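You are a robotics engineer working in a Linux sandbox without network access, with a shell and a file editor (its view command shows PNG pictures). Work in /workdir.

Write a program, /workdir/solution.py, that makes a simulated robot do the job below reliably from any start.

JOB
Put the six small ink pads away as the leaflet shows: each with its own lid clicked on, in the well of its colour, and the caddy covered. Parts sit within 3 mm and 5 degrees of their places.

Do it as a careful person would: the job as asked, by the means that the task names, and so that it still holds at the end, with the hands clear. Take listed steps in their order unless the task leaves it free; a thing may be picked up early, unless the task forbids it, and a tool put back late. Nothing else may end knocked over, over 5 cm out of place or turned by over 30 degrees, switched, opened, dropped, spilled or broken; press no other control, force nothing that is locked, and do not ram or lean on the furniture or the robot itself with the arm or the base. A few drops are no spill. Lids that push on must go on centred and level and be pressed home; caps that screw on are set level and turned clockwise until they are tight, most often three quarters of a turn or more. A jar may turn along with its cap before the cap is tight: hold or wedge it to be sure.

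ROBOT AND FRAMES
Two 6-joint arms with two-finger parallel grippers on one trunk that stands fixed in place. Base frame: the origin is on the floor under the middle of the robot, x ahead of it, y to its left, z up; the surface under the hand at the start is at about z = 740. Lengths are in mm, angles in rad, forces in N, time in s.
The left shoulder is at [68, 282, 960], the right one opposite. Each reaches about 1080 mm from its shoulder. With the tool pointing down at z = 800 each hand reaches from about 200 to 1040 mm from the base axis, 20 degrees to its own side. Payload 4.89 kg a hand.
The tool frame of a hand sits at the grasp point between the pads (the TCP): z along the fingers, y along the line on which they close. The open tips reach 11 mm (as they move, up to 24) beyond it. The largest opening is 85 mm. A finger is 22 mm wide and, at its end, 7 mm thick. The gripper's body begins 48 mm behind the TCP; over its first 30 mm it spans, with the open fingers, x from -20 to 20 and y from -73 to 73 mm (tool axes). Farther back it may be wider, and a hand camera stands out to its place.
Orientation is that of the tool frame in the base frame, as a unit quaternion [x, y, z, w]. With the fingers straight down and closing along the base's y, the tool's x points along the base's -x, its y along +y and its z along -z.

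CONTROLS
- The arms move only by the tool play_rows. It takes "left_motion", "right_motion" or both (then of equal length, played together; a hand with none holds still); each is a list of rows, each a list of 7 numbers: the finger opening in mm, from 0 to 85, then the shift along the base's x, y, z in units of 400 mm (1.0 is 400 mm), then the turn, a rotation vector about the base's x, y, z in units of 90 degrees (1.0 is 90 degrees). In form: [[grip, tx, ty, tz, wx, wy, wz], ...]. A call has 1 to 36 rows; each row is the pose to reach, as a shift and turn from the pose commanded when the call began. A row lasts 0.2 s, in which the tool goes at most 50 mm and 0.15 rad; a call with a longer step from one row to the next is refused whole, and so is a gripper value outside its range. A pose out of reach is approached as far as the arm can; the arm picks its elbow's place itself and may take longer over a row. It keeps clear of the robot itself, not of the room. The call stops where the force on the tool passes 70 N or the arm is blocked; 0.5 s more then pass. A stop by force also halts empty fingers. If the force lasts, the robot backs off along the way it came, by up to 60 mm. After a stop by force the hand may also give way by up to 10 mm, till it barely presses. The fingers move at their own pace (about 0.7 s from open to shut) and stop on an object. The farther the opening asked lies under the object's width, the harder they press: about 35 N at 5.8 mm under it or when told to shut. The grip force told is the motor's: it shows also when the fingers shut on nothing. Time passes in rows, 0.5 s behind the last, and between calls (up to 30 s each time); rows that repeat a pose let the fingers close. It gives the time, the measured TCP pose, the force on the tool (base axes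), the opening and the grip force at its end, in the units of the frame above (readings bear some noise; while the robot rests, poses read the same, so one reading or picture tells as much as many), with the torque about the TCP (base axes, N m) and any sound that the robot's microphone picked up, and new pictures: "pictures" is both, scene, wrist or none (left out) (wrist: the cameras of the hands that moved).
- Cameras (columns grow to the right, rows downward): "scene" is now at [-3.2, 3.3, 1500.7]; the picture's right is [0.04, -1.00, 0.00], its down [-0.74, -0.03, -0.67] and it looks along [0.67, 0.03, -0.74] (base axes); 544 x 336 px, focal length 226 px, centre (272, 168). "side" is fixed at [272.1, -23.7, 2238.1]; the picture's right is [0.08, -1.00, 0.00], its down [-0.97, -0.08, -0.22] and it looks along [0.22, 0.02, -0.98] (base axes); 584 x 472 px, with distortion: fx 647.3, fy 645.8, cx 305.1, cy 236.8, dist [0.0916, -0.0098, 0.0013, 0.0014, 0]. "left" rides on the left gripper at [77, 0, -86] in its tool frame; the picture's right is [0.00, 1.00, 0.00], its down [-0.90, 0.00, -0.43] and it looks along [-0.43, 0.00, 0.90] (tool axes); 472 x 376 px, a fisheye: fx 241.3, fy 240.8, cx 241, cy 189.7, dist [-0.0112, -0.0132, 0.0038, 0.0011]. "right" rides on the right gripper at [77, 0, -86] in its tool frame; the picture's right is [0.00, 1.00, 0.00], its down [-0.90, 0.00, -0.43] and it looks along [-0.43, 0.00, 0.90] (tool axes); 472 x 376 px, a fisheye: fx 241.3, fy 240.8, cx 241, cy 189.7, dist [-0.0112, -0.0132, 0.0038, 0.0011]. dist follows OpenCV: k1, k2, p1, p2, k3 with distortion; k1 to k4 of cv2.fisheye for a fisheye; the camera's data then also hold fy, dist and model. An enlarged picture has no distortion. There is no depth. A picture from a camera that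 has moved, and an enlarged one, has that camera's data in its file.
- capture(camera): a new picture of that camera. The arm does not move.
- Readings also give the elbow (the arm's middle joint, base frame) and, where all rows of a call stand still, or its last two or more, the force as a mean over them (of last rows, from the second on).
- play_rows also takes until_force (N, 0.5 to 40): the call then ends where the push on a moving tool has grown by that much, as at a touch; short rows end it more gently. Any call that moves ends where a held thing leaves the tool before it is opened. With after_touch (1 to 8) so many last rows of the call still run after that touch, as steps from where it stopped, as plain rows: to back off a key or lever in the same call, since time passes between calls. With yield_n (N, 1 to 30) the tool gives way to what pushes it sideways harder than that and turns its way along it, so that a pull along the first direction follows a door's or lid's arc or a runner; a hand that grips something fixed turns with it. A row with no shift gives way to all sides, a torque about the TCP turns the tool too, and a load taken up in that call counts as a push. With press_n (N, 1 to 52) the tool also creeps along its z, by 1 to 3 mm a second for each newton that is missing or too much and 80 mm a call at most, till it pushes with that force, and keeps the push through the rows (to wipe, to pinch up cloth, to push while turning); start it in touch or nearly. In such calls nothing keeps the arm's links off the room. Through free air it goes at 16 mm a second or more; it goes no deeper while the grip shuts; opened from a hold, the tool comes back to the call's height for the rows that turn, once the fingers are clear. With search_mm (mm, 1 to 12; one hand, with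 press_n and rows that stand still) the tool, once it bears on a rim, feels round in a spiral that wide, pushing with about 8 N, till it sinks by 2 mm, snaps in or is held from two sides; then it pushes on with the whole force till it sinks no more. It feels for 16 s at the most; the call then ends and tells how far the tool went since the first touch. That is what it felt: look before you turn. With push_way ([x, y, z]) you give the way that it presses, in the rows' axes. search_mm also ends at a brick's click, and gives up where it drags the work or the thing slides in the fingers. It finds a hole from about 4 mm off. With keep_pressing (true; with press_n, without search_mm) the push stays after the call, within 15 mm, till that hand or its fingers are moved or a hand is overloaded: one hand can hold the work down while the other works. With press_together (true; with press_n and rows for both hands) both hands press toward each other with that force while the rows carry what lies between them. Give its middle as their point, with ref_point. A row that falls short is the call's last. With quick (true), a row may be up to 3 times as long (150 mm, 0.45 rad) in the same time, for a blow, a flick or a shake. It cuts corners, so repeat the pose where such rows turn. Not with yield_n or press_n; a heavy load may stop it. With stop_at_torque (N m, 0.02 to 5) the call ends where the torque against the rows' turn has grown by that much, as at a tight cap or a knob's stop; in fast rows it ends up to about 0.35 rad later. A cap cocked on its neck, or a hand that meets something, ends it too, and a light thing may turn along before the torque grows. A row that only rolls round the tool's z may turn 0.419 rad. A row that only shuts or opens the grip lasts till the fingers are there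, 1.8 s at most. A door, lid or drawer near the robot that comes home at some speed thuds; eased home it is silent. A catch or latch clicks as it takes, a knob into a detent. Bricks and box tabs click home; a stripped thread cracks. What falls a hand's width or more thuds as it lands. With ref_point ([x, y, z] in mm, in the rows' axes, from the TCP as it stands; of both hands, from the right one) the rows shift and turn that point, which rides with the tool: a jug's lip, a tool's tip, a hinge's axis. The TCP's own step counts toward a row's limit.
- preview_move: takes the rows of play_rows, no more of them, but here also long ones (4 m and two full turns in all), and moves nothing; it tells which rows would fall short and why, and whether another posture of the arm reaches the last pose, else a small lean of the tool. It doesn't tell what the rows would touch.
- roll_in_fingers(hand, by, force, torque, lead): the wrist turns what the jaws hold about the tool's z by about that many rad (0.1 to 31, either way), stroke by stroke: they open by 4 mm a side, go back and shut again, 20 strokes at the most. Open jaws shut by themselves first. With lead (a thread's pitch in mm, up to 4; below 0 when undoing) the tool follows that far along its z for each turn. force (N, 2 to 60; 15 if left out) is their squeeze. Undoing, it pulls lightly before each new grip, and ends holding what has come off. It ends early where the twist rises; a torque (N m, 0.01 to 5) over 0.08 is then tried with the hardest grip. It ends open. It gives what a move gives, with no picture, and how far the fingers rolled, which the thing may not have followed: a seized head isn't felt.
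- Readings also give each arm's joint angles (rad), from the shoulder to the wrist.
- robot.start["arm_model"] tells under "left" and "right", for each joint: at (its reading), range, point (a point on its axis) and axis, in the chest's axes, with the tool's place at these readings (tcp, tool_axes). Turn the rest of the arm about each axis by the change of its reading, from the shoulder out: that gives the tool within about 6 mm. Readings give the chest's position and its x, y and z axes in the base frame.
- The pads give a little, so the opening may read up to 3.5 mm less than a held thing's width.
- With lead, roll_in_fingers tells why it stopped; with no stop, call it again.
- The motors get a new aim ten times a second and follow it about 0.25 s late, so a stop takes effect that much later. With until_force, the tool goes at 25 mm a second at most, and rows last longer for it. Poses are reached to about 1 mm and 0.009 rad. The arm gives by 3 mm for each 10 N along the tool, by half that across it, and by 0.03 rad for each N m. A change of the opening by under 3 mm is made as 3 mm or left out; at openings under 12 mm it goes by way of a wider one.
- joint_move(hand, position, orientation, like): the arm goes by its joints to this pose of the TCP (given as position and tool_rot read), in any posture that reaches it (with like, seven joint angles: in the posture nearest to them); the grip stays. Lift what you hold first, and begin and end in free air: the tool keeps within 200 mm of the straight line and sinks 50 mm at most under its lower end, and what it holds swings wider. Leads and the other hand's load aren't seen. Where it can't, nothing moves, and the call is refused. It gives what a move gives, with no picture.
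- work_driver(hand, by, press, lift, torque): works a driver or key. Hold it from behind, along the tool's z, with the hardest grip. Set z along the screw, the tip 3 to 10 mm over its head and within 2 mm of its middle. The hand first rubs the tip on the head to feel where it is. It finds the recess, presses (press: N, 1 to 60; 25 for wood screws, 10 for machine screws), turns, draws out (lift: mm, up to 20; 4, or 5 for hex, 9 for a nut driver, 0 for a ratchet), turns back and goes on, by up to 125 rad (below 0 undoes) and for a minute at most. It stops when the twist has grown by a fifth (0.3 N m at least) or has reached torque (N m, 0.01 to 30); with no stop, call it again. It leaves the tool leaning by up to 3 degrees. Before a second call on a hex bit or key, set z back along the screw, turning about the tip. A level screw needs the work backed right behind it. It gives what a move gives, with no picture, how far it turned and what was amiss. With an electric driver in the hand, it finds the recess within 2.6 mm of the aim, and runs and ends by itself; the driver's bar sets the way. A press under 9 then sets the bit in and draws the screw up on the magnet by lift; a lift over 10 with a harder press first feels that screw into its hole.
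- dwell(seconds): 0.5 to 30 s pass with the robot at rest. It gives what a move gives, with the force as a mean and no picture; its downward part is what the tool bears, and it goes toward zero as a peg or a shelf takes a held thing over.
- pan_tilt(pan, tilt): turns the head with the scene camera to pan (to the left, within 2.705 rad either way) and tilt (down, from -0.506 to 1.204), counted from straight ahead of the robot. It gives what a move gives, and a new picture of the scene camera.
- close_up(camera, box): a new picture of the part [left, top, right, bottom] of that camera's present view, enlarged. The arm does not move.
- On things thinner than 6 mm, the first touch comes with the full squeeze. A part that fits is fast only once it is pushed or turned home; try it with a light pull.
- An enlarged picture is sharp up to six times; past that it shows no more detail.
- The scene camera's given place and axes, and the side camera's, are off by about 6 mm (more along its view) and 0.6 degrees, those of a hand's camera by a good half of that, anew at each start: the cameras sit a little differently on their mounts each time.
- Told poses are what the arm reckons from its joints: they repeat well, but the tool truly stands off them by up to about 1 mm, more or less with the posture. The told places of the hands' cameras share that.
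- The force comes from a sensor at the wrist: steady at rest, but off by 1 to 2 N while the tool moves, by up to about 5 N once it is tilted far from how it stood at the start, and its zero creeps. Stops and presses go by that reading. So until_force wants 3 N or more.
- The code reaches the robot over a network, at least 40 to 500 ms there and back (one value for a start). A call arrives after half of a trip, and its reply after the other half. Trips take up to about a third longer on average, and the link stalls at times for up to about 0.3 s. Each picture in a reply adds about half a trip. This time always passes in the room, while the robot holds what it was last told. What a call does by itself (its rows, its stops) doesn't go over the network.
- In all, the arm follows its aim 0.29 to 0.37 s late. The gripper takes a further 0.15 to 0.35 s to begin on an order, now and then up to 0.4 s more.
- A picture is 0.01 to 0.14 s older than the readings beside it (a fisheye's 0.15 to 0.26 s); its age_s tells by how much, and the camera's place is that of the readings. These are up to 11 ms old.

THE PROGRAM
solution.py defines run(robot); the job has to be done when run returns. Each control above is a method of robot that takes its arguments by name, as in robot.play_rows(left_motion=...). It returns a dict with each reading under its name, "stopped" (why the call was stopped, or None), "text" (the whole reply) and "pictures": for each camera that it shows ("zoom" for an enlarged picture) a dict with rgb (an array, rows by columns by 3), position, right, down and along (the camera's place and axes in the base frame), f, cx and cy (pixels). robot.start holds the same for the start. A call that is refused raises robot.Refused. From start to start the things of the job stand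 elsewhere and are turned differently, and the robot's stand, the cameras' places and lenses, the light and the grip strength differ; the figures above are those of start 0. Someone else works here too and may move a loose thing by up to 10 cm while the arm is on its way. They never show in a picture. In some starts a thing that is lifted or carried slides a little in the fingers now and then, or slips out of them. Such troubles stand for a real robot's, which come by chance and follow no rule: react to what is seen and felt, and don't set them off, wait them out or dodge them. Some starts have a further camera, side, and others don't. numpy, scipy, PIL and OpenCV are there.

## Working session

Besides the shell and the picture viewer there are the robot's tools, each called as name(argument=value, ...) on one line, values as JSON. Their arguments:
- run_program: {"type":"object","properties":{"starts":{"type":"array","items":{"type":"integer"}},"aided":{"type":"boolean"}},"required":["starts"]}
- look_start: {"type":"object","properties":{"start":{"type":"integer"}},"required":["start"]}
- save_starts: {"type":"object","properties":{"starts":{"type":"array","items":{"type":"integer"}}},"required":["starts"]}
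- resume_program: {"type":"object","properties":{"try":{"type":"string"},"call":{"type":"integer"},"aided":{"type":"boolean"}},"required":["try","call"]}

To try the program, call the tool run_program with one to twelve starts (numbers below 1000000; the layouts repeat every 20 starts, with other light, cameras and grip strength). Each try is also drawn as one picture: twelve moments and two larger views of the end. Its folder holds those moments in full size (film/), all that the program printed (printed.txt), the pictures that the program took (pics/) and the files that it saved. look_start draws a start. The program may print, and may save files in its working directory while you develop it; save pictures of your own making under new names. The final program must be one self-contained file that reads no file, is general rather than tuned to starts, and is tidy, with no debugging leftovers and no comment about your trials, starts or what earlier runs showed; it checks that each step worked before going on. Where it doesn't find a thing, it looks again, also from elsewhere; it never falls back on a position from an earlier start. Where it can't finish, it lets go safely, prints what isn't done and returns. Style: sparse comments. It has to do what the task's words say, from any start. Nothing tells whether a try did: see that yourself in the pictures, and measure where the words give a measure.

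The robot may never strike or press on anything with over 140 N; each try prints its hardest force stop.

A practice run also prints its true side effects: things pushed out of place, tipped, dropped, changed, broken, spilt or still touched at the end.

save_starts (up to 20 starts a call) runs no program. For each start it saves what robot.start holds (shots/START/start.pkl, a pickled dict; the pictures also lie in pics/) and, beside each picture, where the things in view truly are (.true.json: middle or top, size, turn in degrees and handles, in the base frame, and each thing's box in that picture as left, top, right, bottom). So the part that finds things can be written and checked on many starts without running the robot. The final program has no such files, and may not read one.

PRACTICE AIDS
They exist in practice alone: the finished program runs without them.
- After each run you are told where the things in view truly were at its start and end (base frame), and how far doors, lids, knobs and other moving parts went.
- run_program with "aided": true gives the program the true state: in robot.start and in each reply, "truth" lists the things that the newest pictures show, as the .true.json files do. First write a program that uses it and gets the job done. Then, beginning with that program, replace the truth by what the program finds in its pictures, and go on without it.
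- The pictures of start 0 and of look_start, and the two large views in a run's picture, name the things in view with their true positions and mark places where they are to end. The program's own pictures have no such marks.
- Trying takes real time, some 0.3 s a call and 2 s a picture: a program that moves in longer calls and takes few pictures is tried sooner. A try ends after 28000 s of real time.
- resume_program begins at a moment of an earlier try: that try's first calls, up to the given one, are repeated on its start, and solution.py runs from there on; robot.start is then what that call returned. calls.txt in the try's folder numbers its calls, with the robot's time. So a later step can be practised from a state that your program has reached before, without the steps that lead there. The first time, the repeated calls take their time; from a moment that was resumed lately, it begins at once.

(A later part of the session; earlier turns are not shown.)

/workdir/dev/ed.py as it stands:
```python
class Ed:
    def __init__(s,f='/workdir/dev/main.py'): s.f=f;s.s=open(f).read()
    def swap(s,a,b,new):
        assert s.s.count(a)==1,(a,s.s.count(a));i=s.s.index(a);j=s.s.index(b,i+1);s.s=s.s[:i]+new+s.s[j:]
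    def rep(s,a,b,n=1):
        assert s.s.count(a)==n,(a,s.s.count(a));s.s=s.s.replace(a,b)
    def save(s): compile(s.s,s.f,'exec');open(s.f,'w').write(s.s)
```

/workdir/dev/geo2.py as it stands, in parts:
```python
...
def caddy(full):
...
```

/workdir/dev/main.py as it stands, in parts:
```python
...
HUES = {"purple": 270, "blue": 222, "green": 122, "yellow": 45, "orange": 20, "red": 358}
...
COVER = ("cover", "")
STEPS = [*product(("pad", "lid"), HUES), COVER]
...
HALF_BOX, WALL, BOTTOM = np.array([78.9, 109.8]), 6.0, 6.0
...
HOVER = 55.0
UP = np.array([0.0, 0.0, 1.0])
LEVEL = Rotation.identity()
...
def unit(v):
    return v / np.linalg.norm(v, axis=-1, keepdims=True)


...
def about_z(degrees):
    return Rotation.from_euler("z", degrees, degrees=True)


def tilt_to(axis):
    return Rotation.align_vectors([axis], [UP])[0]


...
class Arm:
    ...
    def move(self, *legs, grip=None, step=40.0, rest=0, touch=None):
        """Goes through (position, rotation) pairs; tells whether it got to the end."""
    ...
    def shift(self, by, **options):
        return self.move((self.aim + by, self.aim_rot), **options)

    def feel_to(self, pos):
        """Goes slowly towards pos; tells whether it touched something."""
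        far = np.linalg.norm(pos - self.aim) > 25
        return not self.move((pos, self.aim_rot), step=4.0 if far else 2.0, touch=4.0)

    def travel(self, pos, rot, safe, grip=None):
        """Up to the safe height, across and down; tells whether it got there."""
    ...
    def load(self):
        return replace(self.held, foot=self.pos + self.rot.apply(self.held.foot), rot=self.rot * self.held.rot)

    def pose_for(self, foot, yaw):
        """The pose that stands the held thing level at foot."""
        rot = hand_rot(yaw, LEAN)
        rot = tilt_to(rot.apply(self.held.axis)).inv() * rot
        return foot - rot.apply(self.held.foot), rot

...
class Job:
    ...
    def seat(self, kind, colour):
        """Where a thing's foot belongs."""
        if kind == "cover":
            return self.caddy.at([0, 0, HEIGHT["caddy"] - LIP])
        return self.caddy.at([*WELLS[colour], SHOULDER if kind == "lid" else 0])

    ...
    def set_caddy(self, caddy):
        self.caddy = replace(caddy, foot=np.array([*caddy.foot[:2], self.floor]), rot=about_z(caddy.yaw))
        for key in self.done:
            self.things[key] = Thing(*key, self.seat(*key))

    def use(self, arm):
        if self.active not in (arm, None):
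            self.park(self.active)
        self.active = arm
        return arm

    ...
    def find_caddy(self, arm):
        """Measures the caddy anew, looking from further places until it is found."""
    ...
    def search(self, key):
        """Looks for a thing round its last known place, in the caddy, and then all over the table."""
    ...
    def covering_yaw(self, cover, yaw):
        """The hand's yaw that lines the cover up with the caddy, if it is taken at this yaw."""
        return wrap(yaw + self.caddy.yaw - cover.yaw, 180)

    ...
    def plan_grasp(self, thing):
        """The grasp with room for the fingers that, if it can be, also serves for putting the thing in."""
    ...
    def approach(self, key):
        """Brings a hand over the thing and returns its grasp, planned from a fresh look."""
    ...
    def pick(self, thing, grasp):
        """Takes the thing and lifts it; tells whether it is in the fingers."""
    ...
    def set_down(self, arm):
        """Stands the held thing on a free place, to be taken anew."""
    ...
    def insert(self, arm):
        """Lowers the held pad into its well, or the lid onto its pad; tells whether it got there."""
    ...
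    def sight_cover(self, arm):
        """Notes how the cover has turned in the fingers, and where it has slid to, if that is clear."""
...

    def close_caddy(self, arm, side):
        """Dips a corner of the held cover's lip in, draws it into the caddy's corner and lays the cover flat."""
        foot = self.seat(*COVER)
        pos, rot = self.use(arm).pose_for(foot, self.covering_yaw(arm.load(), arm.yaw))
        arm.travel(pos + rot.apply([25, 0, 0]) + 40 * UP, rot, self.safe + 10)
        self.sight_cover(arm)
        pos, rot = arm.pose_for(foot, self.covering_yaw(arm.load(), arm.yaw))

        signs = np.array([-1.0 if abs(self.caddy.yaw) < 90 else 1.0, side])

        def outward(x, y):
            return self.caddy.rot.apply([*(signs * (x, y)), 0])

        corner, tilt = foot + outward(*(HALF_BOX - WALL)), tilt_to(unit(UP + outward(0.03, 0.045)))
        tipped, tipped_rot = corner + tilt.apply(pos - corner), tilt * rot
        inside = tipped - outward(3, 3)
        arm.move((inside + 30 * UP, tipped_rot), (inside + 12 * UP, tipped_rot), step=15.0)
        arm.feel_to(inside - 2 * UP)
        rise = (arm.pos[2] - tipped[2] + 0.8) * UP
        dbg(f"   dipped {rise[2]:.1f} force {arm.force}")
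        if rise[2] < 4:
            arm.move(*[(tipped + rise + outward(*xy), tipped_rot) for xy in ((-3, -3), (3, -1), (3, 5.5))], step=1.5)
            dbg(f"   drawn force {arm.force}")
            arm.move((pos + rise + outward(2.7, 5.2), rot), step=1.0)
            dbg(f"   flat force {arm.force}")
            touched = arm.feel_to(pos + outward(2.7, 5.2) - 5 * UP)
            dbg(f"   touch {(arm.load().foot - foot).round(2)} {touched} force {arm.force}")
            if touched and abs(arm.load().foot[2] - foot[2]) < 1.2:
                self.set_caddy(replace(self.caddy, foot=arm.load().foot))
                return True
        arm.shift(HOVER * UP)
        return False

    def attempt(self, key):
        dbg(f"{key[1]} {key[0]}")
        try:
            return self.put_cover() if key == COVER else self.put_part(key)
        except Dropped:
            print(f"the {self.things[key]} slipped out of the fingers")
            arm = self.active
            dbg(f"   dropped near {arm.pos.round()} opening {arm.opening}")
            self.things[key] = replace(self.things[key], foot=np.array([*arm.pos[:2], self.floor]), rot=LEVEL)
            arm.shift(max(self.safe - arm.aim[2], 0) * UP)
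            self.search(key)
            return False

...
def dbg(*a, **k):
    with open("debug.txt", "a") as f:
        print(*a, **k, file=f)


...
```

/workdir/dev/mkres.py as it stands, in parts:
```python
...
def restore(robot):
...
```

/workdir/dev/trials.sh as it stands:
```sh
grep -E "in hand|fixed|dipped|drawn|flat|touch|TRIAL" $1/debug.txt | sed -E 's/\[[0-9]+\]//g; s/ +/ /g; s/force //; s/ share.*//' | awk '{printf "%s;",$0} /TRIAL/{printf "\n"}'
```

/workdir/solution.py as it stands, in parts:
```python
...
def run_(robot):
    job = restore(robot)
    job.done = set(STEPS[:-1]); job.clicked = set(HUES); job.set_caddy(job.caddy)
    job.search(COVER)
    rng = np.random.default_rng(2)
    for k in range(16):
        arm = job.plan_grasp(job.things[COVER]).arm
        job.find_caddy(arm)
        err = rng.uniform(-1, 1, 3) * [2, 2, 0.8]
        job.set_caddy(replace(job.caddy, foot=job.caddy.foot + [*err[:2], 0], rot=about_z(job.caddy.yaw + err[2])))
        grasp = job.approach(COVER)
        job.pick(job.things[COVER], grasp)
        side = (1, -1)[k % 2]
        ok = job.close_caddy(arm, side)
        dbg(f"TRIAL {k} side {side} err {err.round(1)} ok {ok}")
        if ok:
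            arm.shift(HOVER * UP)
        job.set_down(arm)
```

```bash
cd /workdir && sed -n 372,660p dev/main.py
```

```text
    kept = []
    for contrast, ellipse in sorted(found, reverse=True):
        if contrast > 0.04 and not any(np.hypot(*np.subtract(ellipse[0], other[0])) < 0.2 * other[1][1]
                                       and 0.75 < ellipse[1][1] / other[1][1] < 1.33 for other in kept):
            kept.append(ellipse)
    return kept


class Patch:
    """A round patch of colour in a picture: its line of sight, its radius as an angle and its likely axis."""

    def __init__(self, view, ellipse):
        core, middle, between, beyond = (view.sample(ellipse_points(ellipse, s)) for s in (0.35, 0.6, 1.26, 1.85))
        hue, saturation = hue_saturation(np.median(core, 0))
        self.colour = name_of(hue)
        self.plain = np.mean(vividness(*hue_saturation(middle), hue) > 0.6 * saturation) > 0.8
        self.ringed = np.mean(whiteness(between) > np.maximum(whiteness(beyond), whiteness(middle)) + 2) > 0.5
        rays = view.rays(ellipse_points(ellipse))
        self.eye, self.ray = view.eye, unit(rays.mean(0))
        _, spread, ways = np.linalg.svd(rays / (rays @ self.ray)[:, None] - self.ray)
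        self.size, flat = spread[0] * np.sqrt(2 / len(rays)), spread[1] / spread[0]
        self.axis = unit(max((sign * ways[1] * np.sqrt(1 - flat ** 2) - flat * self.ray for sign in (1, -1)),
                             key=lambda axis: axis[2]))

    def passes(self, point):
        """How far the line of sight goes by a point."""
        return np.linalg.norm(np.cross(point - self.eye, self.ray))

    def guesses(self):
        """The lid whose middle dot, or the pad whose felt this would be."""
        radii = {"lid": RING_RADII[0], "pad": FELT_RADIUS + 0.3} if self.ringed else {"pad": FELT_RADIUS + 0.3}
        return [Thing(kind, self.colour, self.eye + self.ray * radius / self.size - self.axis * HEIGHT[kind],
                      tilt_to(self.axis)) for kind, radius in radii.items() if self.plain]


def find_patches(view):
    return [Patch(view, ellipse) for ellipse in find_ellipses(view)]


def at_height(view, thing, z):
    """The thing, slid along the line of sight until its foot is at z."""
    ray = thing.top - view.eye
    return replace(thing, foot=thing.foot + ray * (z - thing.foot[2]) / ray[2])


def sight(view):
    """The pads and lids in an enlarged picture; an empty well looks like a low pad."""
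    seen = []
    guesses = [guess for patch in find_patches(view) for guess in patch.guesses()]
    for guess in sorted(guesses, key=lambda guess: guess.kind):
        if TABLE - 40 < guess.foot[2] < TABLE + 90 and guess.tilt < 50:
            thing, share = fit(view, guess, (2.0, 1.0, 0.5))
            if share > 0.7 and TABLE - 15 < thing.foot[2] < TABLE + 65 and all(
                    np.linalg.norm(np.cross(other.top - view.eye, unit(thing.top - view.eye))) > 12 for other in seen):
                seen.append(named(view, thing))
    return seen


def spot(view, guess, within, tilt=0.2):
    """Measures a pad, lid or well that is expected near the guess."""
    starts = [guess]
    for other in (other for patch in find_patches(view) for other in patch.guesses()):
        if (other.kind == "lid") == (guess.kind == "lid") and np.linalg.norm(other.top - guess.top) < within + 12:
            start = replace(guess, foot=guess.foot + other.top - guess.top)
            starts.append(start.with_axis(other.axis) if tilt > 0.1 else start)
    thing, share = max((fit(view, start, (3.0, 1.5, 0.8, 0.5), tilt=tilt) for start in starts), key=lambda f: f[1])
    return named(view, thing) if share > 0.6 and np.linalg.norm(thing.top - guess.top) < within else None


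def settle(view, thing, axis, degrees):
    """Fits again with the expected axis where the measured one is too near to tell from it."""
    if thing.axis @ axis < np.cos(np.radians(degrees)):
        return thing
    return fit(view, thing.with_axis(axis), (0.8, 0.5), tilt=1e-4)[0]


def match_caddy(view, floor, filled):
    """The caddy, from the pattern of its colours; filled tells how high over the floor each of them is."""
    spots = [(patch.colour, complex(*view.point_on(patch.ray, floor + filled[patch.colour])[:2]))
             for patch in find_patches(view)]
    wells = {colour: complex(*middle) for colour, middle in WELLS.items()}
    best, caddy = 3, None
    for (a, at_a), (b, at_b) in combinations(spots, 2):
        if abs(wells[b] - wells[a]) < 80 or abs(abs(turn := (at_b - at_a) / (wells[b] - wells[a])) - 1) > 0.1:
            continue
        middle = at_a - turn * wells[a]
        offs = [min([abs(middle + turn * wells[colour] - at) for name, at in spots if name == colour] + [8]) for colour in HUES]
        score = sum(1 - off / 32 for off in offs if off < 8)
        if score > best:
            best = score
            caddy = Thing("caddy", "", np.array([middle.real, middle.imag, floor]), about_z(np.degrees(np.angle(turn))))
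    return caddy


def plate_contrast(view, cover):
    """Along the cover's edge, where in view: how much darker it is just outside."""
    def grey(margins):
        return np.array([brightness(view.colours(cover.at(np.vstack(box_sides(HALF_BOX + m, HEIGHT["cover"])))))
                         for m in margins]) + 10

    shown = view.shows(cover.at(np.vstack(box_sides(HALF_BOX, HEIGHT["cover"]))))
    return np.log(grey((-5, -10)).min(0) / grey((3, 7)).min(0))[shown]


def cover_likeness(view, cover):
    knob, plate = (np.median(view.colours(cover.at(ring)), 0) for ring in (arc(4, KNOB_TOP - 10), arc(45, HEIGHT["cover"])))
    contrast = plate_contrast(view, cover)
    if brightness(knob) > 0.9 * brightness(plate) or abs(wrap(hue_saturation(plate)[0] - 35)) > 30 or cover.tilt > 25:
        return 0.0
    return np.sum(contrast > 0.13) / max(len(contrast), 70)


def find_cover(view, feet):
    """The cover, as a light plate round a dark knob with its foot at about one of these heights, and its likeness."""
    cell, knob = 3.0, feet[0] + KNOB_TOP - 12
    offsets = np.arange(-330, 331, cell)
    grid = np.stack([*np.meshgrid(view.eye[0] + offsets, view.eye[1] + offsets), np.full((len(offsets),) * 2, knob)], -1)
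    grey = cv2.GaussianBlur(brightness(view.colours(grid)), (0, 0), 1.5)
    ring = cv2.circle(np.zeros((29, 29), np.uint8), (14, 14), 14, 1)
    darkness = cv2.erode(grey, ring) / (grey + 10) * view.shows(grid)
    peaks = np.argwhere((darkness == cv2.dilate(darkness, np.ones((15, 15)))) & (darkness > 1.05))
    found = [(None, 0.0)]
    for peak, foot in product(sorted(peaks, key=lambda p: -darkness[tuple(p)])[:4], feet):
        middle = view.point_on(grid[tuple(peak)] - view.eye, foot + KNOB_TOP - 12) - (KNOB_TOP - 12) * UP
        guess = max((Thing("cover", "", middle, about_z(yaw)) for yaw in range(-90, 90, 4)),
                    key=lambda cover: np.clip(plate_contrast(view, cover), -0.1, 0.3).sum())
        cover, share = fit(view, guess, (14, 8, 4, 2, 1))
        found.append((cover, min(share, cover_likeness(view, cover))))
    return max(found, key=lambda entry: entry[1])


def calibrate(pictures, caddy):
    """The camera's mount and the caddy that best explain several views of the empty caddy."""
    slack = np.array([8, 8, 8, 0.01, 0.01, 0.01, 20, 20, 10, 0.01, 0.01, 0.2])
    x = np.zeros(12)
    for reach in (7, 5, 3, 2, 0.9, 0.9):
        traces = [trace(View(picture, x[:6]), caddy.moved(x[6:]), reach, HUES) for picture in pictures]

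        def all_misses(x):
            return np.concatenate([misses(View(picture, x[:6]), caddy.moved(x[6:]), traced)
                                   for picture, traced in zip(pictures, traces)])

        x = least_squares(lambda x: np.r_[all_misses(x), x / slack], x, x_scale=slack,
                          loss="cauchy", f_scale=0.4 * reach, max_nfev=15).x
    share = min(np.mean(np.abs(misses(View(picture, x[:6]), caddy.moved(x[6:]), traced)) < 1.0)
                for picture, traced in zip(pictures, traces))
    return x[:6], caddy.moved(x[6:]), share


# ---------------------------------------------------------------- moving

def hand_points(opening):
    """Points on the outside of the fingers, their links and the camera, in the tool frame."""
    fingers = [(x * wide, side * (opening / 2 + out), TIP - back)
               for back, out, wide in ((0, 0, 11), (0, 7, 11), (9, 13, 11), (25, 13, 11), (42, 16, 14), (44, 32, 14))
               for x in (-1, 0, 1) for side in (-1, 1)]
    camera = [(77 + x, y, -70) for x in (-20, 0, 20) for y in (-25, 0, 25)]
    return np.array(fingers + camera)


class Arm:
    def __init__(self, robot, name):
        self.robot, self.name, self.side = robot, name, 1 if name == "left" else -1
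        self.pivot = np.add(robot.start["chest position"], robot.start["arm_model"][name]["point"][0])
        self.mount = np.zeros(6)
        self.grip = 85.0
        self.held = None
        self.snapped = False
        self.bias = {"pad": np.zeros(2), "lid": np.zeros(2)}
        self.read(robot.start)
        self.aim, self.aim_rot = self.pos, self.rot
        self.first = View(robot.start["pictures"][name], self.mount), self.pos, self.rot

    def read(self, reply):
        self.pos = np.array(reply[self.name + "_position"], float)
        self.rot = Rotation.from_quat(reply[self.name + "_tool_rot"])
        self.force = np.array(reply[self.name + "_force"], float)
        self.opening = reply[self.name + "_opening"]
        self.snapped |= any(word in str(reply.get("heard")) for word in ("snap", "click"))

    def spare_reach(self, pos, rot):
        """How much farther upper arm and forearm could stretch at this pose."""
        along = rot.apply(UP)
        wrist = pos - 242 * along - self.pivot
        heading = np.arctan2(wrist[1], wrist[0]) + self.side * np.arcsin(134 / max(np.hypot(*wrist[:2]), 135))
        out = np.array([np.cos(heading), np.sin(heading), 0])
        link = unit(np.cross(np.cross(UP, out), along))
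        end = wrist - 100 * link * np.sign(link @ out)
        return min(817 - np.hypot(end @ out, end[2]), pos[1] * self.side + 280)

    def move(self, *legs, grip=None, step=40.0, rest=0, touch=None):
        """Goes through (position, rotation) pairs; tells whether it got to the end."""
        self.grip = self.grip if grip is None else float(grip)
        poses, (pos, rot) = [], (self.aim, self.aim_rot)
        for goal, goal_rot in legs:
            turn = (goal_rot * rot.inv()).as_rotvec()
            count = int(np.ceil(max(np.linalg.norm(goal - pos) / step, np.linalg.norm(turn) / 0.13)))
            poses += [(pos + (goal - pos) * k / count, Rotation.from_rotvec(turn * k / count) * rot)
                      for k in range(1, count + 1)]
            pos, rot = goal, goal_rot
        poses += [(pos, rot)] * max(rest, not poses)
        return all(self.play(poses[i:i + 36], touch) for i in range(0, len(poses), 36))

    def play(self, poses, touch):
        rows = [[self.grip, *((pos - self.aim) / 400).tolist(),
                 *((rot * self.aim_rot.inv()).as_rotvec() / (np.pi / 2)).tolist()] for pos, rot in poses]
        reply = self.robot.play_rows(**{self.name + "_motion": rows}, **({"until_force": touch} if touch else {}))
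        self.read(reply)
        # Rows count from the commanded pose, which the noisy readings only nudge unless the call ended early.
        self.aim, self.aim_rot = poses[-1]
        miss, turn = self.pos - self.aim, (self.rot * self.aim_rot.inv()).as_rotvec()
        pressing = self.force[2] > 3 and not reply["stopped"]
        if not pressing:
            self.aim = self.aim + miss * np.where(np.abs(miss) > 1.5, 1.0, 0.2)
            self.aim_rot = Rotation.from_rotvec(turn * (1.0 if np.linalg.norm(turn) > 0.02 else 0.2)) * self.aim_rot
        if self.held and self.opening < WIDTH[self.held.kind] - 6:
            self.held = None
            raise Dropped
        return not reply["stopped"] and (pressing or (np.linalg.norm(miss) < 3 and np.linalg.norm(turn) < 0.03))

    def shift(self, by, **options):
        return self.move((self.aim + by, self.aim_rot), **options)

    def feel_to(self, pos):
        """Goes slowly towards pos; tells whether it touched something."""
        far = np.linalg.norm(pos - self.aim) > 25
        return not self.move((pos, self.aim_rot), step=4.0 if far else 2.0, touch=4.0)

    def travel(self, pos, rot, safe, grip=None):
        """Up to the safe height, across and down; tells whether it got there."""
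        for _ in range(2):
            here, there = (np.array([*p[:2], max(p[2], safe)]) for p in (self.aim, pos))
            near = apart(self.aim, pos) < 20 and degrees_between(rot, self.aim_rot) < 10
            legs = [] if near else [(here, self.aim_rot), (there, rot)]
            if self.move(*legs, (pos, rot), grip=grip, step=30.0 if self.held else 42.0, rest=2):
                return True
        return False

    def picture(self, around=None):
        """The whole view of the hand's camera, or an enlarged one that holds these points."""
        self.robot.__dict__["n"] = self.robot.__dict__.get("n", -1) + 1
        dbg(f"   [{self.robot.n}]", end="")
        box = None
        if around is not None:
            view, pos, rot = self.first
            pixels = view.project(pos + (rot * self.rot.inv()).apply(around - self.pos))
            middle, half = (pixels.max(0) + pixels.min(0)) / 2, np.maximum(np.ptp(pixels, axis=0) / 2, 40)
            box = np.clip([middle - half, middle + half], 0, view.rgb.shape[1::-1])
        if box is not None and np.ptp(box, axis=0).min() > 30:
            reply, name = self.robot.close_up(camera=self.name, box=[int(v) for v in box.ravel()]), "zoom"
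        else:
            reply, name = self.robot.capture(camera=self.name), self.name
        before = self.pos
        if self.name + "_position" in reply:
            self.read(reply)
        LOG.append(dict(arm=self.name, pos=self.pos, quat=self.rot.as_quat(), opening=self.opening, mount=self.mount, drift=self.pos - before))
        return {**reply["pictures"][name], "hand": (self.pos, self.rot, self.opening)}

    def look(self, around=None):
        return View(self.picture(around), self.mount)

    def take(self, thing):
        """Notes where a thing sits in the fingers."""
        self.held = replace(thing, foot=self.rot.inv().apply(thing.foot - self.pos), rot=self.rot.inv() * thing.rot)

    def load(self):
        return replace(self.held, foot=self.pos + self.rot.apply(self.held.foot), rot=self.rot * self.held.rot)

    def pose_for(self, foot, yaw):
        """The pose that stands the held thing level at foot."""
        rot = hand_rot(yaw, LEAN)
        rot = tilt_to(rot.apply(self.held.axis)).inv() * rot
        return foot - rot.apply(self.held.foot), rot

    @property
    def yaw(self):
        x, y, _ = self.aim_rot.apply([0, 1, 0])
        return np.degrees(np.arctan2(-x, y))

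    def let_go(self):
        width, self.held = WIDTH[self.held.kind], None
        self.move(grip=width + 7)
        self.shift(HOVER * UP, rest=2)


@dataclass
class Grasp:
    arm: Arm
    pos: np.ndarray
```

```bash
cd /workdir && sed -n 660,925p dev/main.py
```

```text
    pos: np.ndarray
    rot: Rotation
    opening: float
    hover: np.ndarray


def grasp_pose(thing, yaw, lean):
    """The pose with the fingers' lower corner just above what the thing stands in."""
    rot = tilt_to(thing.axis) * hand_rot(yaw, lean)
    contact = thing.foot + thing.axis * (TIP_ABOVE_FOOT[thing.kind] + 7 * np.sin(np.radians(lean)))
    return contact - rot.apply([4, 0, TIP]), rot


def likeliest_offset(expected, missed):
    """Where to try next, ahead of and beside the place seen; depth makes the first less sure."""
    grid = np.stack(np.meshgrid(*[np.arange(-3.5, 3.6, 0.25)] * 2), -1)
    belief = (1 + ((grid / [1.6, 1.0]) ** 2).sum(-1)) ** -3
    for miss in missed:
        belief *= 1 - 0.85 * np.exp(-(np.linalg.norm(expected + grid - miss, axis=-1) / 0.8) ** 4)
    return expected + grid.reshape(-1, 2)[gaussian_filter(belief, 1.5).argmax()]


# ---------------------------------------------------------------- the job

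class Job:
    def __init__(self, robot):
        self.arms = [Arm(robot, "left"), Arm(robot, "right")]
        self.active = None
        self.floor = TABLE + 14
        self.caddy = None
        self.things = {}
        self.done = set()
        self.clicked = set()
        self.snags = []

    # ------------------------------------------------------------ places

    @property
    def safe(self):
        return self.floor + HEIGHT["caddy"] + 52

    def seat(self, kind, colour):
        """Where a thing's foot belongs."""
        if kind == "cover":
            return self.caddy.at([0, 0, HEIGHT["caddy"] - LIP])
        return self.caddy.at([*WELLS[colour], SHOULDER if kind == "lid" else 0])

    def is_seated(self, thing):
        seat = self.seat(*thing.key)
        return apart(thing.foot, seat) < 4 and abs(thing.foot[2] - seat[2]) < 2.5 and thing.tilt < 4

    def in_caddy(self, point):
        return (np.abs(self.caddy.rot.inv().apply(point - self.caddy.foot)[:2]) < HALF_BOX).all()

    def is_well(self, thing):
        return thing.kind == "pad" and self.in_caddy(thing.top) and thing.foot[2] < self.floor - 6

    def others(self, thing):
        known = [other for key, other in self.things.items() if key != thing.key]
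        return [other for other in known + self.snags + [self.caddy] if apart(other.foot, thing.foot) < 320]

    def set_caddy(self, caddy):
        self.caddy = replace(caddy, foot=np.array([*caddy.foot[:2], self.floor]), rot=about_z(caddy.yaw))
        for key in self.done:
            self.things[key] = Thing(*key, self.seat(*key))

    def use(self, arm):
        if self.active not in (arm, None):
            self.park(self.active)
        self.active = arm
        return arm

    def park(self, arm):
        arm.travel(np.array([450.0, 520 * arm.side, TABLE + 280]), hand_rot(0, 0), self.safe)

    def go_look(self, arm, pos, rot):
        """Goes as near to a viewing pose as the arm reaches well."""
        for _ in range(60):
            if arm.spare_reach(pos, rot) > 15:
                break
            pos = pos + 8 * unit((arm.pivot - pos) * [1, 1, 0])
        self.use(arm).travel(pos, rot, self.safe, grip=None if arm.held else 85)

    # ------------------------------------------------------------ finding

    def stops(self, arm, turned):
        """Viewing poses over the arm's half of the table."""
        stops = ([(720, 140, 50, 0), (520, 120, -50, 0), (560, 440, 50, 0), (740, 400, -50, 0)] if turned else
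                 [(710, 80, 0, 8), (520, 80, 0, 0), (520, 380, 0, 0), (750, 360, 0, 8)])
        return [(np.array([x, y * arm.side, TABLE + 220]), hand_rot(yaw, lean)) for x, y, yaw, lean in stops]

    def match_caddy(self, view):
        filled = {colour: SHOULDER + HEIGHT["lid"] if ("lid", colour) in self.done else
                  HEIGHT["pad"] if ("pad", colour) in self.done else 0.0 for colour in HUES}
        return match_caddy(view, self.floor, filled)

    def find_caddy(self, arm):
        """Measures the caddy anew, looking from further places until it is found."""
        empty = [colour for colour in HUES if ("pad", colour) not in self.done]
        near = [(35, 0, 150), (60, 0, 220), (60, 110, 200), (60, -110, 200)] if self.caddy else []
        poses = [(self.caddy.foot + [-back, aside, up], hand_rot(0, 5)) for back, aside, up in near]
        for pose in poses + self.stops(arm, False) + self.stops(arm, True):
            self.go_look(arm, *pose)
            view = arm.look()
            guess = self.match_caddy(view)
            if guess:
                caddy, share = fit(view, guess, (4, 2, 1, 1), height=4, tilt=0.005, empty=empty)
                dbg(f"   caddy {guess.foot.round(1)} {guess.yaw:.1f} -> {caddy.foot.round(1)} {caddy.yaw:.2f} share {share:.2f}")
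                if share > 0.5:
                    self.set_caddy(caddy)
                    return
        raise Trouble("the caddy isn't to be seen")

    def calibrate(self, arm):
        """Finds out how the hand's camera sits; gives the height of the wells' floor."""
        for _ in range(4):
            pictures = []
            for back, up, yaw, lean in ((60, 130, 0, 25), (0, 90, 0, LEAN), (25, 125, 65 * arm.side, 0),
                                        (25, 125, -65 * arm.side, 0), (40, 150, 0, -5)):
                self.go_look(arm, self.caddy.foot + [-back, 0, up], hand_rot(yaw, lean))
                pictures.append(arm.picture(self.caddy.bounds(0)))
            mount, caddy, share = calibrate(pictures, self.match_caddy(View(pictures[-1], arm.mount)) or self.caddy)
            dbg(f"{arm.name} mount {np.round(mount * [1, 1, 1, 1e3, 1e3, 1e3], 2).tolist()} caddy {caddy.foot.round(1)} {caddy.yaw:.1f} share {share:.2f}")
            if share > 0.55:
                arm.mount = mount
                self.set_caddy(caddy)
                return caddy.foot[2]
            self.find_caddy(arm)
        raise Trouble("the caddy isn't to be seen clearly")

    def inspect(self, arm):
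        """Maps the cover, and each patch of colour that the map doesn't explain, from an enlarged picture."""
        view, checked = arm.look(), []
        for patch in find_patches(view):
            place = view.point_on(patch.ray, self.floor + 10)
            distance = np.linalg.norm(place - view.eye)
            if (distance > (270 if self.in_caddy(place) else 480) or not 6 < patch.size * distance < 27
                    or any(patch.passes(top) < 14 for top in checked + [thing.top for thing in self.things.values()])):
                continue
            checked.append(place)
            for thing in sight(arm.look(Thing("pad", "", place - 10 * UP).bounds(20))):
                dbg(f"   sighted {thing} {thing.foot.round(1)} tilt {thing.tilt:.0f} from {distance:.0f}")
                if thing.key not in self.done and not self.is_well(thing) and (distance < 270 or not self.in_caddy(thing.top)):
                    self.things[thing.key] = thing
        if COVER not in self.things:
            cover, likeness = find_cover(view, self.floor + np.array([-BOTTOM, 12, 28]))
            dbg(f"   cover likeness {likeness:.2f}")
            if likeness > 0.6:
                self.things[COVER] = cover

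    def get_ready(self):
        self.park(self.arms[1])
        self.find_caddy(self.arms[0])
        self.floor = np.mean([self.calibrate(arm) for arm in self.arms])
        self.set_caddy(self.caddy)
        for arm in self.arms[::-1]:
            for pose in self.stops(arm, False):
                self.go_look(arm, *pose)
                self.inspect(arm)

    def search(self, key):
        """Looks for a thing round its last known place, in the caddy, and then all over the table."""
        last, looks = self.things.pop(key, None), []
        places = [self.caddy.foot] if last is None else [last.foot, self.caddy.foot]
        for place, (back, yaw) in product(places, ((10, 0), (30, 60), (30, -60))):
            pose = np.array([place[0] - back, place[1], self.floor + 140]), hand_rot(yaw, 5)
            looks.append((max(self.arms, key=lambda a: min(a.spare_reach(*pose), 20) + 5 * (a is self.active)), pose))
        looks += [(arm, pose) for turned in (False, True) for arm in self.arms for pose in self.stops(arm, turned)]
        for arm, pose in looks:
            self.go_look(arm, *pose)
            self.inspect(arm)
            if key in self.things:
                return
        raise Trouble("it isn't to be seen")

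    # ------------------------------------------------------------ taking

    def covering_yaw(self, cover, yaw):
        """The hand's yaw that lines the cover up with the caddy, if it is taken at this yaw."""
        return wrap(yaw + self.caddy.yaw - cover.yaw, 180)

    def reaches_seat(self, arm, thing, yaw):
        standing = replace(thing, foot=self.seat(*thing.key), rot=LEVEL)
        yaws = [self.covering_yaw(thing, yaw)] if thing.kind == "cover" else (0, -20 * arm.side)
        poses = [grasp_pose(standing, y, LEAN) for y in yaws]
        return max(arm.spare_reach(pos + HOVER * UP, rot) for pos, rot in poses)

    def plan_grasp(self, thing):
        """The grasp with room for the fingers that, if it can be, also serves for putting the thing in."""
        others, width = self.others(thing), WIDTH[thing.kind]
        ground = thing.foot[2] - RADIUS * np.sin(np.radians(thing.tilt))
        best, choice = -np.inf, None
        for yaw, lean in product(range(-110, 111, 10), (LEAN, 0, 28)):
            pos, rot = grasp_pose(thing, yaw, lean)
            hover = pos + HOVER * thing.axis
            for opening in (width + 16, width + 8):
                points = pos + rot.apply(hand_points(opening))
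                room = min([other.gap(points) for other in others] + [8])
                fit_score = (4 * room + 20 * min(room - 1, 0) + 20 * min(points[:, 2].min() - ground - 1.5, 0)
                             + opening / 2 - abs(yaw) / 15 - thing.tilt * abs(rot.apply([0, 1, 0])[2]) * 2)
                if thing.kind == "cover":
                    fit_score -= abs(self.covering_yaw(thing, yaw)) / 15 + abs(wrap(yaw - thing.yaw, 180)) / 15
                for arm in self.arms:
                    spare = min(arm.spare_reach(pos, rot), arm.spare_reach(hover, rot))
                    if spare < 6:
                        continue
                    score = fit_score + min(spare, 30) / 3
                    if lean == LEAN:
                        to_seat = self.reaches_seat(arm, thing, yaw)
                        score += 20 + (20 + min(to_seat, 30) / 3 if to_seat > 10 else 0)
                    if arm is self.active:
                        score += 2 + 2 * (abs(yaw - arm.yaw) < 5)
                    if score > best:
                        best, choice = score, Grasp(arm, pos, rot, opening, hover)
        if choice is None:
            raise Trouble("it lies out of reach")
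        return choice

    def measure(self, arm, thing):
        """A close look at a loose thing; None if it isn't there."""
        if thing.kind == "cover":
            view = arm.look()
            seen, share = fit(view, thing, (10, 5, 2, 1))
            dbg(f"   saw cover at {seen.foot.round(1)} tilt {seen.tilt:.1f} yaw {seen.yaw:.2f} share {share:.2f} likeness {cover_likeness(view, seen):.2f}")
            if min(share, cover_likeness(view, seen)) < 0.5:
                return None
        else:
            view = arm.look(thing.bounds(10))
            seen = spot(view, thing, 25)
            if seen is None or seen.key != thing.key or self.is_well(seen):
                dbg(f"   no {thing}")
                return None
            dbg(f"   saw {seen} at {seen.foot.round(1)} tilt {seen.tilt:.1f} hue {hue_of(view, seen):.0f}")
        seen = settle(view, seen, UP, 2.5 if seen.is_round else 1.2)
        ground = min(self.floor - np.array([14, BOTTOM, 0]), key=lambda z: abs(z - seen.foot[2]))
        return at_height(view, seen, ground) if seen.tilt < 1 and abs(ground - seen.foot[2]) < 2.5 else seen

    def approach(self, key):
        """Brings a hand over the thing and returns its grasp, planned from a fresh look."""
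        before = None
        if key not in self.things:
            self.search(key)
        grasp = self.plan_grasp(self.things[key])
        for _ in range(10):
            arm = self.use(grasp.arm)
            arm.travel(grasp.hover, grasp.rot, self.safe, grip=grasp.opening)
            seen = self.measure(arm, self.things[key])
            if seen:
                self.things[key] = seen
            else:
                self.search(key)
            grasp = self.plan_grasp(self.things[key])
            if seen and grasp.arm is arm:
                if np.linalg.norm(grasp.hover - arm.aim) < 15 and degrees_between(grasp.rot, arm.aim_rot) < 12:
                    return grasp
                if before and apart(before.foot, seen.foot) < 3:
                    arm.travel(grasp.hover, grasp.rot, self.safe, grip=grasp.opening)
                    return grasp
            before = seen
        raise Trouble("it can't be measured")

    def pick(self, thing, grasp):
        """Takes the thing and lifts it; tells whether it is in the fingers."""
        arm, width = grasp.arm, WIDTH[thing.kind]
        arm.move((grasp.pos + 35 * thing.axis, grasp.rot), grip=grasp.opening)
        arm.feel_to(grasp.pos)
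```

resume_program(try="015_start7", call=265, aided=true)

```text
start 7: the program crashed; ended at 634 s after 91 calls; force stops 0; side effects: none; picture: runs/017_start7/film.png
truly, at the start (base frame, mm): ink caddy middle [720.0, 50.0, 768.0], turned -90.0 degrees; small ink pad middle [797.0, 486.0, 758.0], turned 4.0 degrees; small ink pad middle [628.0, 255.0, 759.0], turned 111.0 degrees; small ink pad middle [756.0, 336.0, 759.0], turned 85.0 degrees; small ink pad middle [718.0, 208.0, 759.0], turned 56.0 degrees; small ink pad middle [724.0, 419.0, 759.0], turned -105.0 degrees; small ink pad middle [478.0, 95.0, 756.0], turned 96.0 degrees; caddy cover middle [749.0, -297.0, 764.0], turned -174.0 degrees; small ink lid middle [493.0, -16.0, 754.0], turned -50.0 degrees; small ink lid middle [528.0, 223.0, 754.0], turned -1.0 degrees; small ink lid middle [549.0, -172.0, 754.0], turned -4.0 degrees; small ink lid middle [556.0, 290.0, 754.0], turned 103.0 degrees; small ink lid middle [521.0, -113.0, 754.0], turned 162.0 degrees; small ink lid middle [450.0, -237.0, 746.0], turned 22.0 degrees; brown project board middle [660.0, 50.0, 744.0], turned -90.0 degrees; folded teal t-shirt middle [595.0, -532.0, 771.0], turned -89.0 degrees
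truly, at the end (base frame, mm): ink caddy middle [710.0, 42.0, 768.0], turned -89.0 degrees; small ink pad middle [742.0, 106.0, 765.0], turned -83.0 degrees; small ink pad middle [743.0, 42.0, 765.0], turned 115.0 degrees; small ink pad middle [744.0, -21.0, 765.0], turned 86.0 degrees; small ink pad middle [677.0, 106.0, 765.0], turned 97.0 degrees; small ink pad middle [677.0, 41.0, 765.0], turned -105.0 degrees; small ink pad middle [677.0, -23.0, 765.0], turned 99.0 degrees; caddy cover middle [713.0, -224.0, 764.0], turned -89.0 degrees; small ink lid middle [742.0, 106.0, 775.0], turned -51.0 degrees; small ink lid middle [743.0, 42.0, 775.0], turned 0.0 degrees; small ink lid middle [744.0, -21.0, 775.0], turned -2.0 degrees; small ink lid middle [677.0, 106.0, 775.0], turned 103.0 degrees; small ink lid middle [677.0, 41.0, 775.0], turned 173.0 degrees; small ink lid middle [677.0, -23.0, 775.0], turned 26.0 degrees; brown project board middle [660.0, 50.0, 744.0], turned -90.0 degrees; ink caddy leaflet middle [926.0, 50.0, 873.0], turned -90.0 degrees
Traceback (most recent call last):
  File "solution.py", line 1232, in run
    run_(robot)
    ~~~~^^^^^^^
  File "solution.py", line 1279, in run_
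    ok = job.close_caddy(arm, side)
  File "solution.py", line 1141, in close_caddy
    arm.travel(pos + rot.apply([25, 0, 0]) + 40 * UP, rot, self.safe + 10)
    ~~~~~~~~~~^^^^^^^^^^^^^^^^^^^^^^^^^^^^^^^^^^^^^^^^^^^^^^^^^^^^^^^^^^^^
  File "solution.py", line 606, in travel
    if self.move(*legs, (pos, rot), grip=grip, step=30.0 if self.held else 42.0, rest=2):
       ~~~~~~~~~^^^^^^^^^^^^^^^^^^^^^^^^^^^^^^^^^^^^^^^^^^^^^^^^^^^^^^^^^^^^^^^^^^^^^^^^
  File "solution.py", line 573, in move
    return all(self.play(poses[i:i + 36], touch) for i in range(0, len(poses), 36))
  File "solution.py", line 573, in <genexpr>
    return all(self.play(poses[i:i + 36], touch) for i in range(0, len(poses), 36))
               ~~~~~~~~~^^^^^^^^^^^^^^^^^^^^^^^^
  File "solution.py", line 589, in play
    raise Dropped
<run_path>.Dropped
```

```bash
cd /workdir && bash dev/trials.sh runs/017_start7; echo; tail -12 runs/017_start7/debug.txt; tail -8 runs/017_start7/calls.txt
```

```text
 in hand [-1.18 1.34 0.31] rot [-0.9 -0. -0. ]; fixed [-0.22 0.08 0.05] rot [-0.3 0.1 -0.2]; dipped -1.1 [-0.5 0.4 -1.1]; drawn [ 1.4 -2.5 -0.3]; flat [-0.4 1. 2.1]; touch [-2.65 5.29 0.16] True [0.2 1.5 0.8];TRIAL 0 side 1 err [-1. -0.8 0.5] ok True;
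 in hand [-0.97 0.52 0.15] rot [-0.4 -0.3 -0. ]; fixed [-0.22 0.04 0.05] rot [-0.2 -0.3 0.1]; dipped -0.3 [-1.4 1.5 1.3]; drawn [ 1.3 4.2 -0.7]; flat [-0.6 4.5 1. ]; touch [-3.1 -5.76 0.66] True [-0.3 3.1 -1.9];TRIAL 1 side -1 err [-1.6 0.4 0.4] ok True;
 in hand [-0.7 0.48 -0.15] rot [-0.4 -0. -0.1]; fixed [ 0.03 0.06 -0.12] rot [-0.1 0. 0.1]; dipped 4.2 [-0.4 0.9 -0.5];TRIAL 2 side 1 err [-1.2 -1.8 -0.4] ok False;
 in hand [-0.41 2.45 -0.16] rot [-1.1 -0. 0. ]; fixed [-0.15 0.22 -0.1 ] rot [ 0.1 -0.1 0.4]; dipped -0.3 [-0.8 1.2 2.1]; drawn [ 0.4 5.2 -0.2]; flat [-3. 2.4 3.3]; touch [-3.34 -4.05 1.71] True [-0.5 3. 0.8];TRIAL 3 side -1 err [ 0.6 0.2 -0.6] ok False;

   shut 25.6
   [15]   in hand [-0.41  2.45 -0.16] rot [-1.1 -0.   0. ] share 0.91
   fixed [-0.15  0.22 -0.1 ] rot [ 0.1 -0.1  0.4] share 0.90
   dipped -0.3 force [-0.8  1.2  2.1]
   drawn force [ 0.4  5.2 -0.2]
   flat force [-3.   2.4  3.3]
   touch [-3.34 -4.05  1.71] True force [-0.5  3.   0.8]
TRIAL 3 side -1 err [ 0.6  0.2 -0.6] ok False
   set down cover at [ 712.5 -230.5  748.3]
   [16]   caddy [710.4  40.7 753.6] 0.3 -> [710.   40.4 754.5] 0.36 share 0.99
   [17]   saw cover at [ 712.7 -230.3  747.6] tilt 0.3 yaw -179.11 share 1.00 likeness 1.00
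   shut 25.6
349 621.0 s capture
350 624.1 s play_rows
351 624.4 s capture
352 625.8 s play_rows
353 628.6 s play_rows
354 630.2 s play_rows
355 631.8 s play_rows
356 633.5 s play_rows
```

View /workdir/runs/017_start7/film.png

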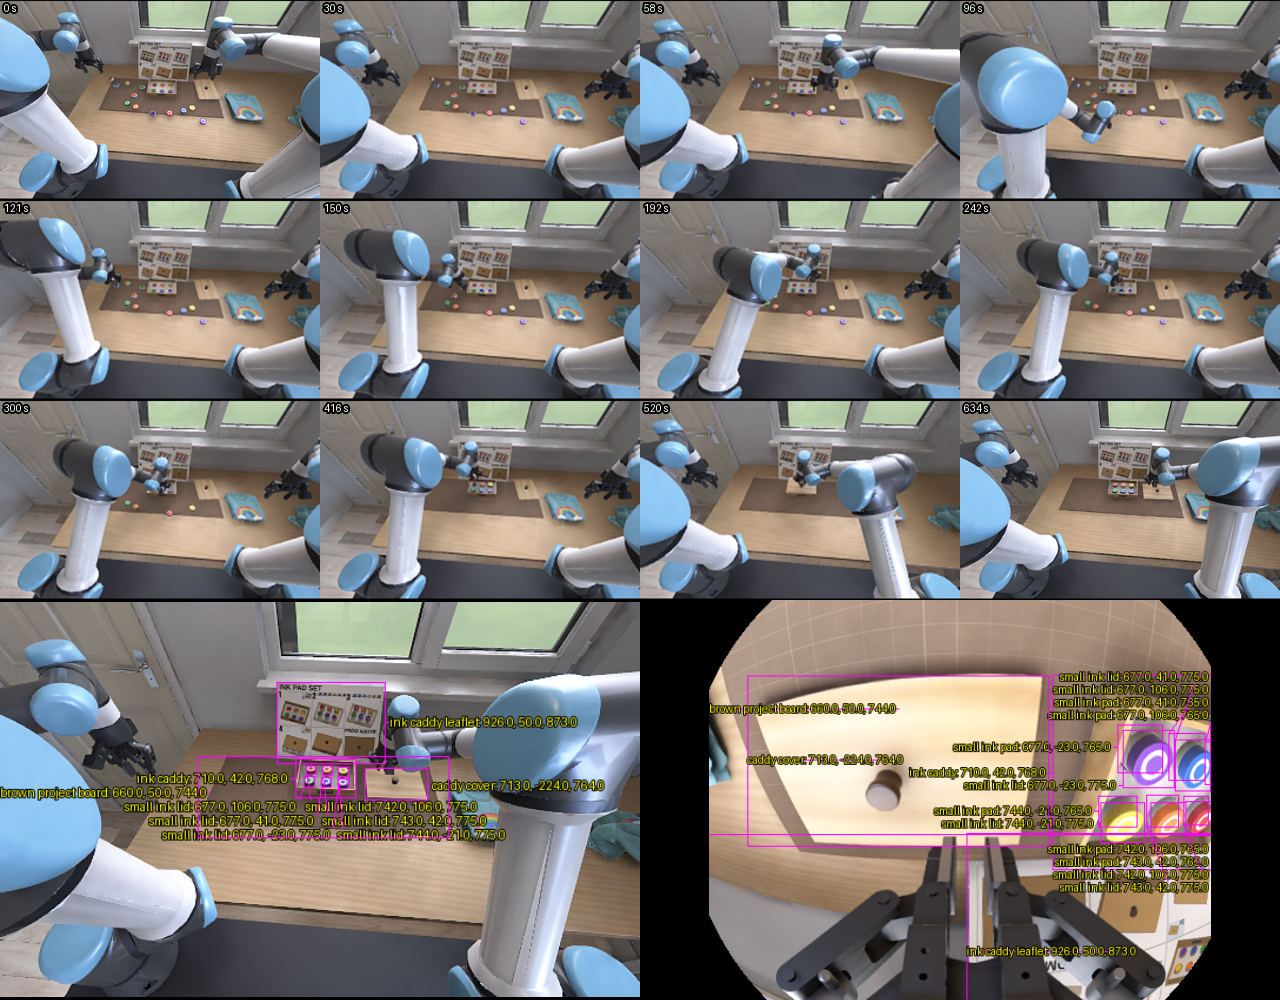

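```bash
cd /workdir && cat > /tmp/e.py <<'E'
import sys; sys.path.insert(0,'dev')
from ed import Ed
e=Ed()
e.swap('''    def close_caddy(self, arm, side):''','''    def attempt(self, key):''','''    def close_caddy(self, arm, side):
        """Dips a corner of the held cover's lip in, then an end, squares the caddy up with that and lays the cover flat."""
        foot = self.seat(*COVER)
        pos, rot = self.use(arm).pose_for(foot, self.covering_yaw(arm.load(), arm.yaw))
        arm.travel(pos + rot.apply([25, 0, 0]) + 40 * UP, rot, self.safe + 10)
        self.sight_cover(arm)
        pos, rot = arm.pose_for(foot, self.covering_yaw(arm.load(), arm.yaw))
        signs = np.array([-1, side]) * (1 if abs(self.caddy.yaw) < 90 else -1)

        def outward(xy):
            return self.caddy.rot.apply([*(signs * xy), 0])

        def pose(shift, slope, height=1.2):
            corner, tilt = foot + outward(HALF_BOX - WALL), tilt_to(unit(UP + outward(slope)))
            return corner + tilt.apply(pos - corner) + outward(shift) + height * UP, tilt * rot

        cornerwise, endwise, flat = (0.045, 0.07), (0, 0.07), (0, 0)
        arm.move(pose((-5, -5), cornerwise, 30), pose((-5, -5), cornerwise, 12), step=15.0)
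        dipped = not arm.feel_to(pose((-5, -5), cornerwise)[0])
        dbg(f"   dipped {dipped} {arm.pos[2] - pose((-5, -5), cornerwise)[0][2]:.1f} force {arm.force}")
        if dipped:
            arm.move(pose((2.5, -4), cornerwise), pose((2.5, -4), endwise), step=1.5)
            dbg(f"   drawn force {arm.force}")
            arm.move(pose((0, -2), endwise), pose((0, 6), endwise), step=1.5)
            dbg(f"   drawn force {arm.force}")
            arm.move(pose((0, 5.6), flat), step=1.0)
            dbg(f"   flat force {arm.force}")
            touched = arm.feel_to(pose((0, 5.6), flat, -5)[0])
            dbg(f"   touch {(arm.load().foot - foot).round(2)} {touched} force {arm.force}")
            if touched and abs(arm.load().foot[2] - foot[2]) < 1.2:
                self.set_caddy(replace(self.caddy, foot=arm.load().foot))
                return True
        arm.shift(HOVER * UP)
        return False

''')
e.save()
E
python /tmp/e.py && cat > dev/exp_cover.py <<'E'
def run_(robot):
    job = restore(robot)
    job.done = set(STEPS[:-1]); job.clicked = set(HUES); job.set_caddy(job.caddy)
    job.search(COVER)
    rng = np.random.default_rng(2)
    for k in range(14):
      try:
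        arm = job.plan_grasp(job.things[COVER]).arm
        job.find_caddy(arm)
        err = rng.uniform(-1, 1, 3) * [2, 2, 0.8]
        job.set_caddy(replace(job.caddy, foot=job.caddy.foot + [*err[:2], 0], rot=about_z(job.caddy.yaw + err[2])))
        grasp = job.approach(COVER)
        job.pick(job.things[COVER], grasp)
        side = (1, -1)[k % 2]
        ok = job.close_caddy(arm, side)
        dbg(f"TRIAL {k} side {side} err {err.round(1)} ok {ok}")
        if ok:
            arm.shift(HOVER * UP)
        job.set_down(arm)
      except Dropped:
        dbg(f"TRIAL {k} dropped at {arm.pos}")
        job.things[COVER] = replace(job.things[COVER], foot=np.array([*arm.pos[:2], job.floor]), rot=LEVEL)
        arm.shift(max(job.safe - arm.aim[2], 0) * UP)
        job.search(COVER)
        grasp = job.approach(COVER)
        job.pick(job.things[COVER], grasp)
        job.set_down(grasp.arm)
E
python dev/mkres.py runs/015_start7 dev/exp_cover.py
```

```text
(no output)
```

resume_program(try="015_start7", call=265, aided=true)

```text
start 7: the program ran to its end; ended at 1089 s after 300 calls; force stops 0; side effects: none; picture: runs/018_start7/film.png
truly, at the start (base frame, mm): ink caddy middle [720.0, 50.0, 768.0], turned -90.0 degrees; small ink pad middle [797.0, 486.0, 758.0], turned 4.0 degrees; small ink pad middle [628.0, 255.0, 759.0], turned 111.0 degrees; small ink pad middle [756.0, 336.0, 759.0], turned 85.0 degrees; small ink pad middle [718.0, 208.0, 759.0], turned 56.0 degrees; small ink pad middle [724.0, 419.0, 759.0], turned -105.0 degrees; small ink pad middle [478.0, 95.0, 756.0], turned 96.0 degrees; caddy cover middle [749.0, -297.0, 764.0], turned -174.0 degrees; small ink lid middle [493.0, -16.0, 754.0], turned -50.0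 degrees; small ink lid middle [528.0, 223.0, 754.0], turned -1.0 degrees; small ink lid middle [549.0, -172.0, 754.0], turned -4.0 degrees; small ink lid middle [556.0, 290.0, 754.0], turned 103.0 degrees; small ink lid middle [521.0, -113.0, 754.0], turned 162.0 degrees; small ink lid middle [450.0, -237.0, 746.0], turned 22.0 degrees; brown project board middle [660.0, 50.0, 744.0], turned -90.0 degrees; folded teal t-shirt middle [595.0, -532.0, 771.0], turned -89.0 degrees
truly, at the end (base frame, mm): ink caddy middle [712.0, 34.0, 768.0], turned -90.0 degrees; small ink pad middle [745.0, 98.0, 765.0], turned -84.0 degrees; small ink pad middle [745.0, 34.0, 765.0], turned 115.0 degrees; small ink pad middle [745.0, -29.0, 765.0], turned 86.0 degrees; small ink pad middle [679.0, 99.0, 765.0], turned 97.0 degrees; small ink pad middle [679.0, 34.0, 765.0], turned -105.0 degrees; small ink pad middle [678.0, -30.0, 765.0], turned 99.0 degrees; caddy cover middle [713.0, -241.0, 764.0], turned -90.0 degrees; small ink lid middle [745.0, 98.0, 775.0], turned -51.0 degrees; small ink lid middle [745.0, 34.0, 775.0], turned -1.0 degrees; small ink lid middle [745.0, -29.0, 775.0], turned -2.0 degrees; small ink lid middle [679.0, 99.0, 775.0], turned 103.0 degrees; small ink lid middle [679.0, 34.0, 775.0], turned 173.0 degrees; small ink lid middle [678.0, -30.0, 775.0], turned 25.0 degrees; brown project board middle [660.0, 50.0, 744.0], turned -90.0 degrees; folded teal t-shirt middle [598.0, -528.0, 750.0], turned -91.0 degrees
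```

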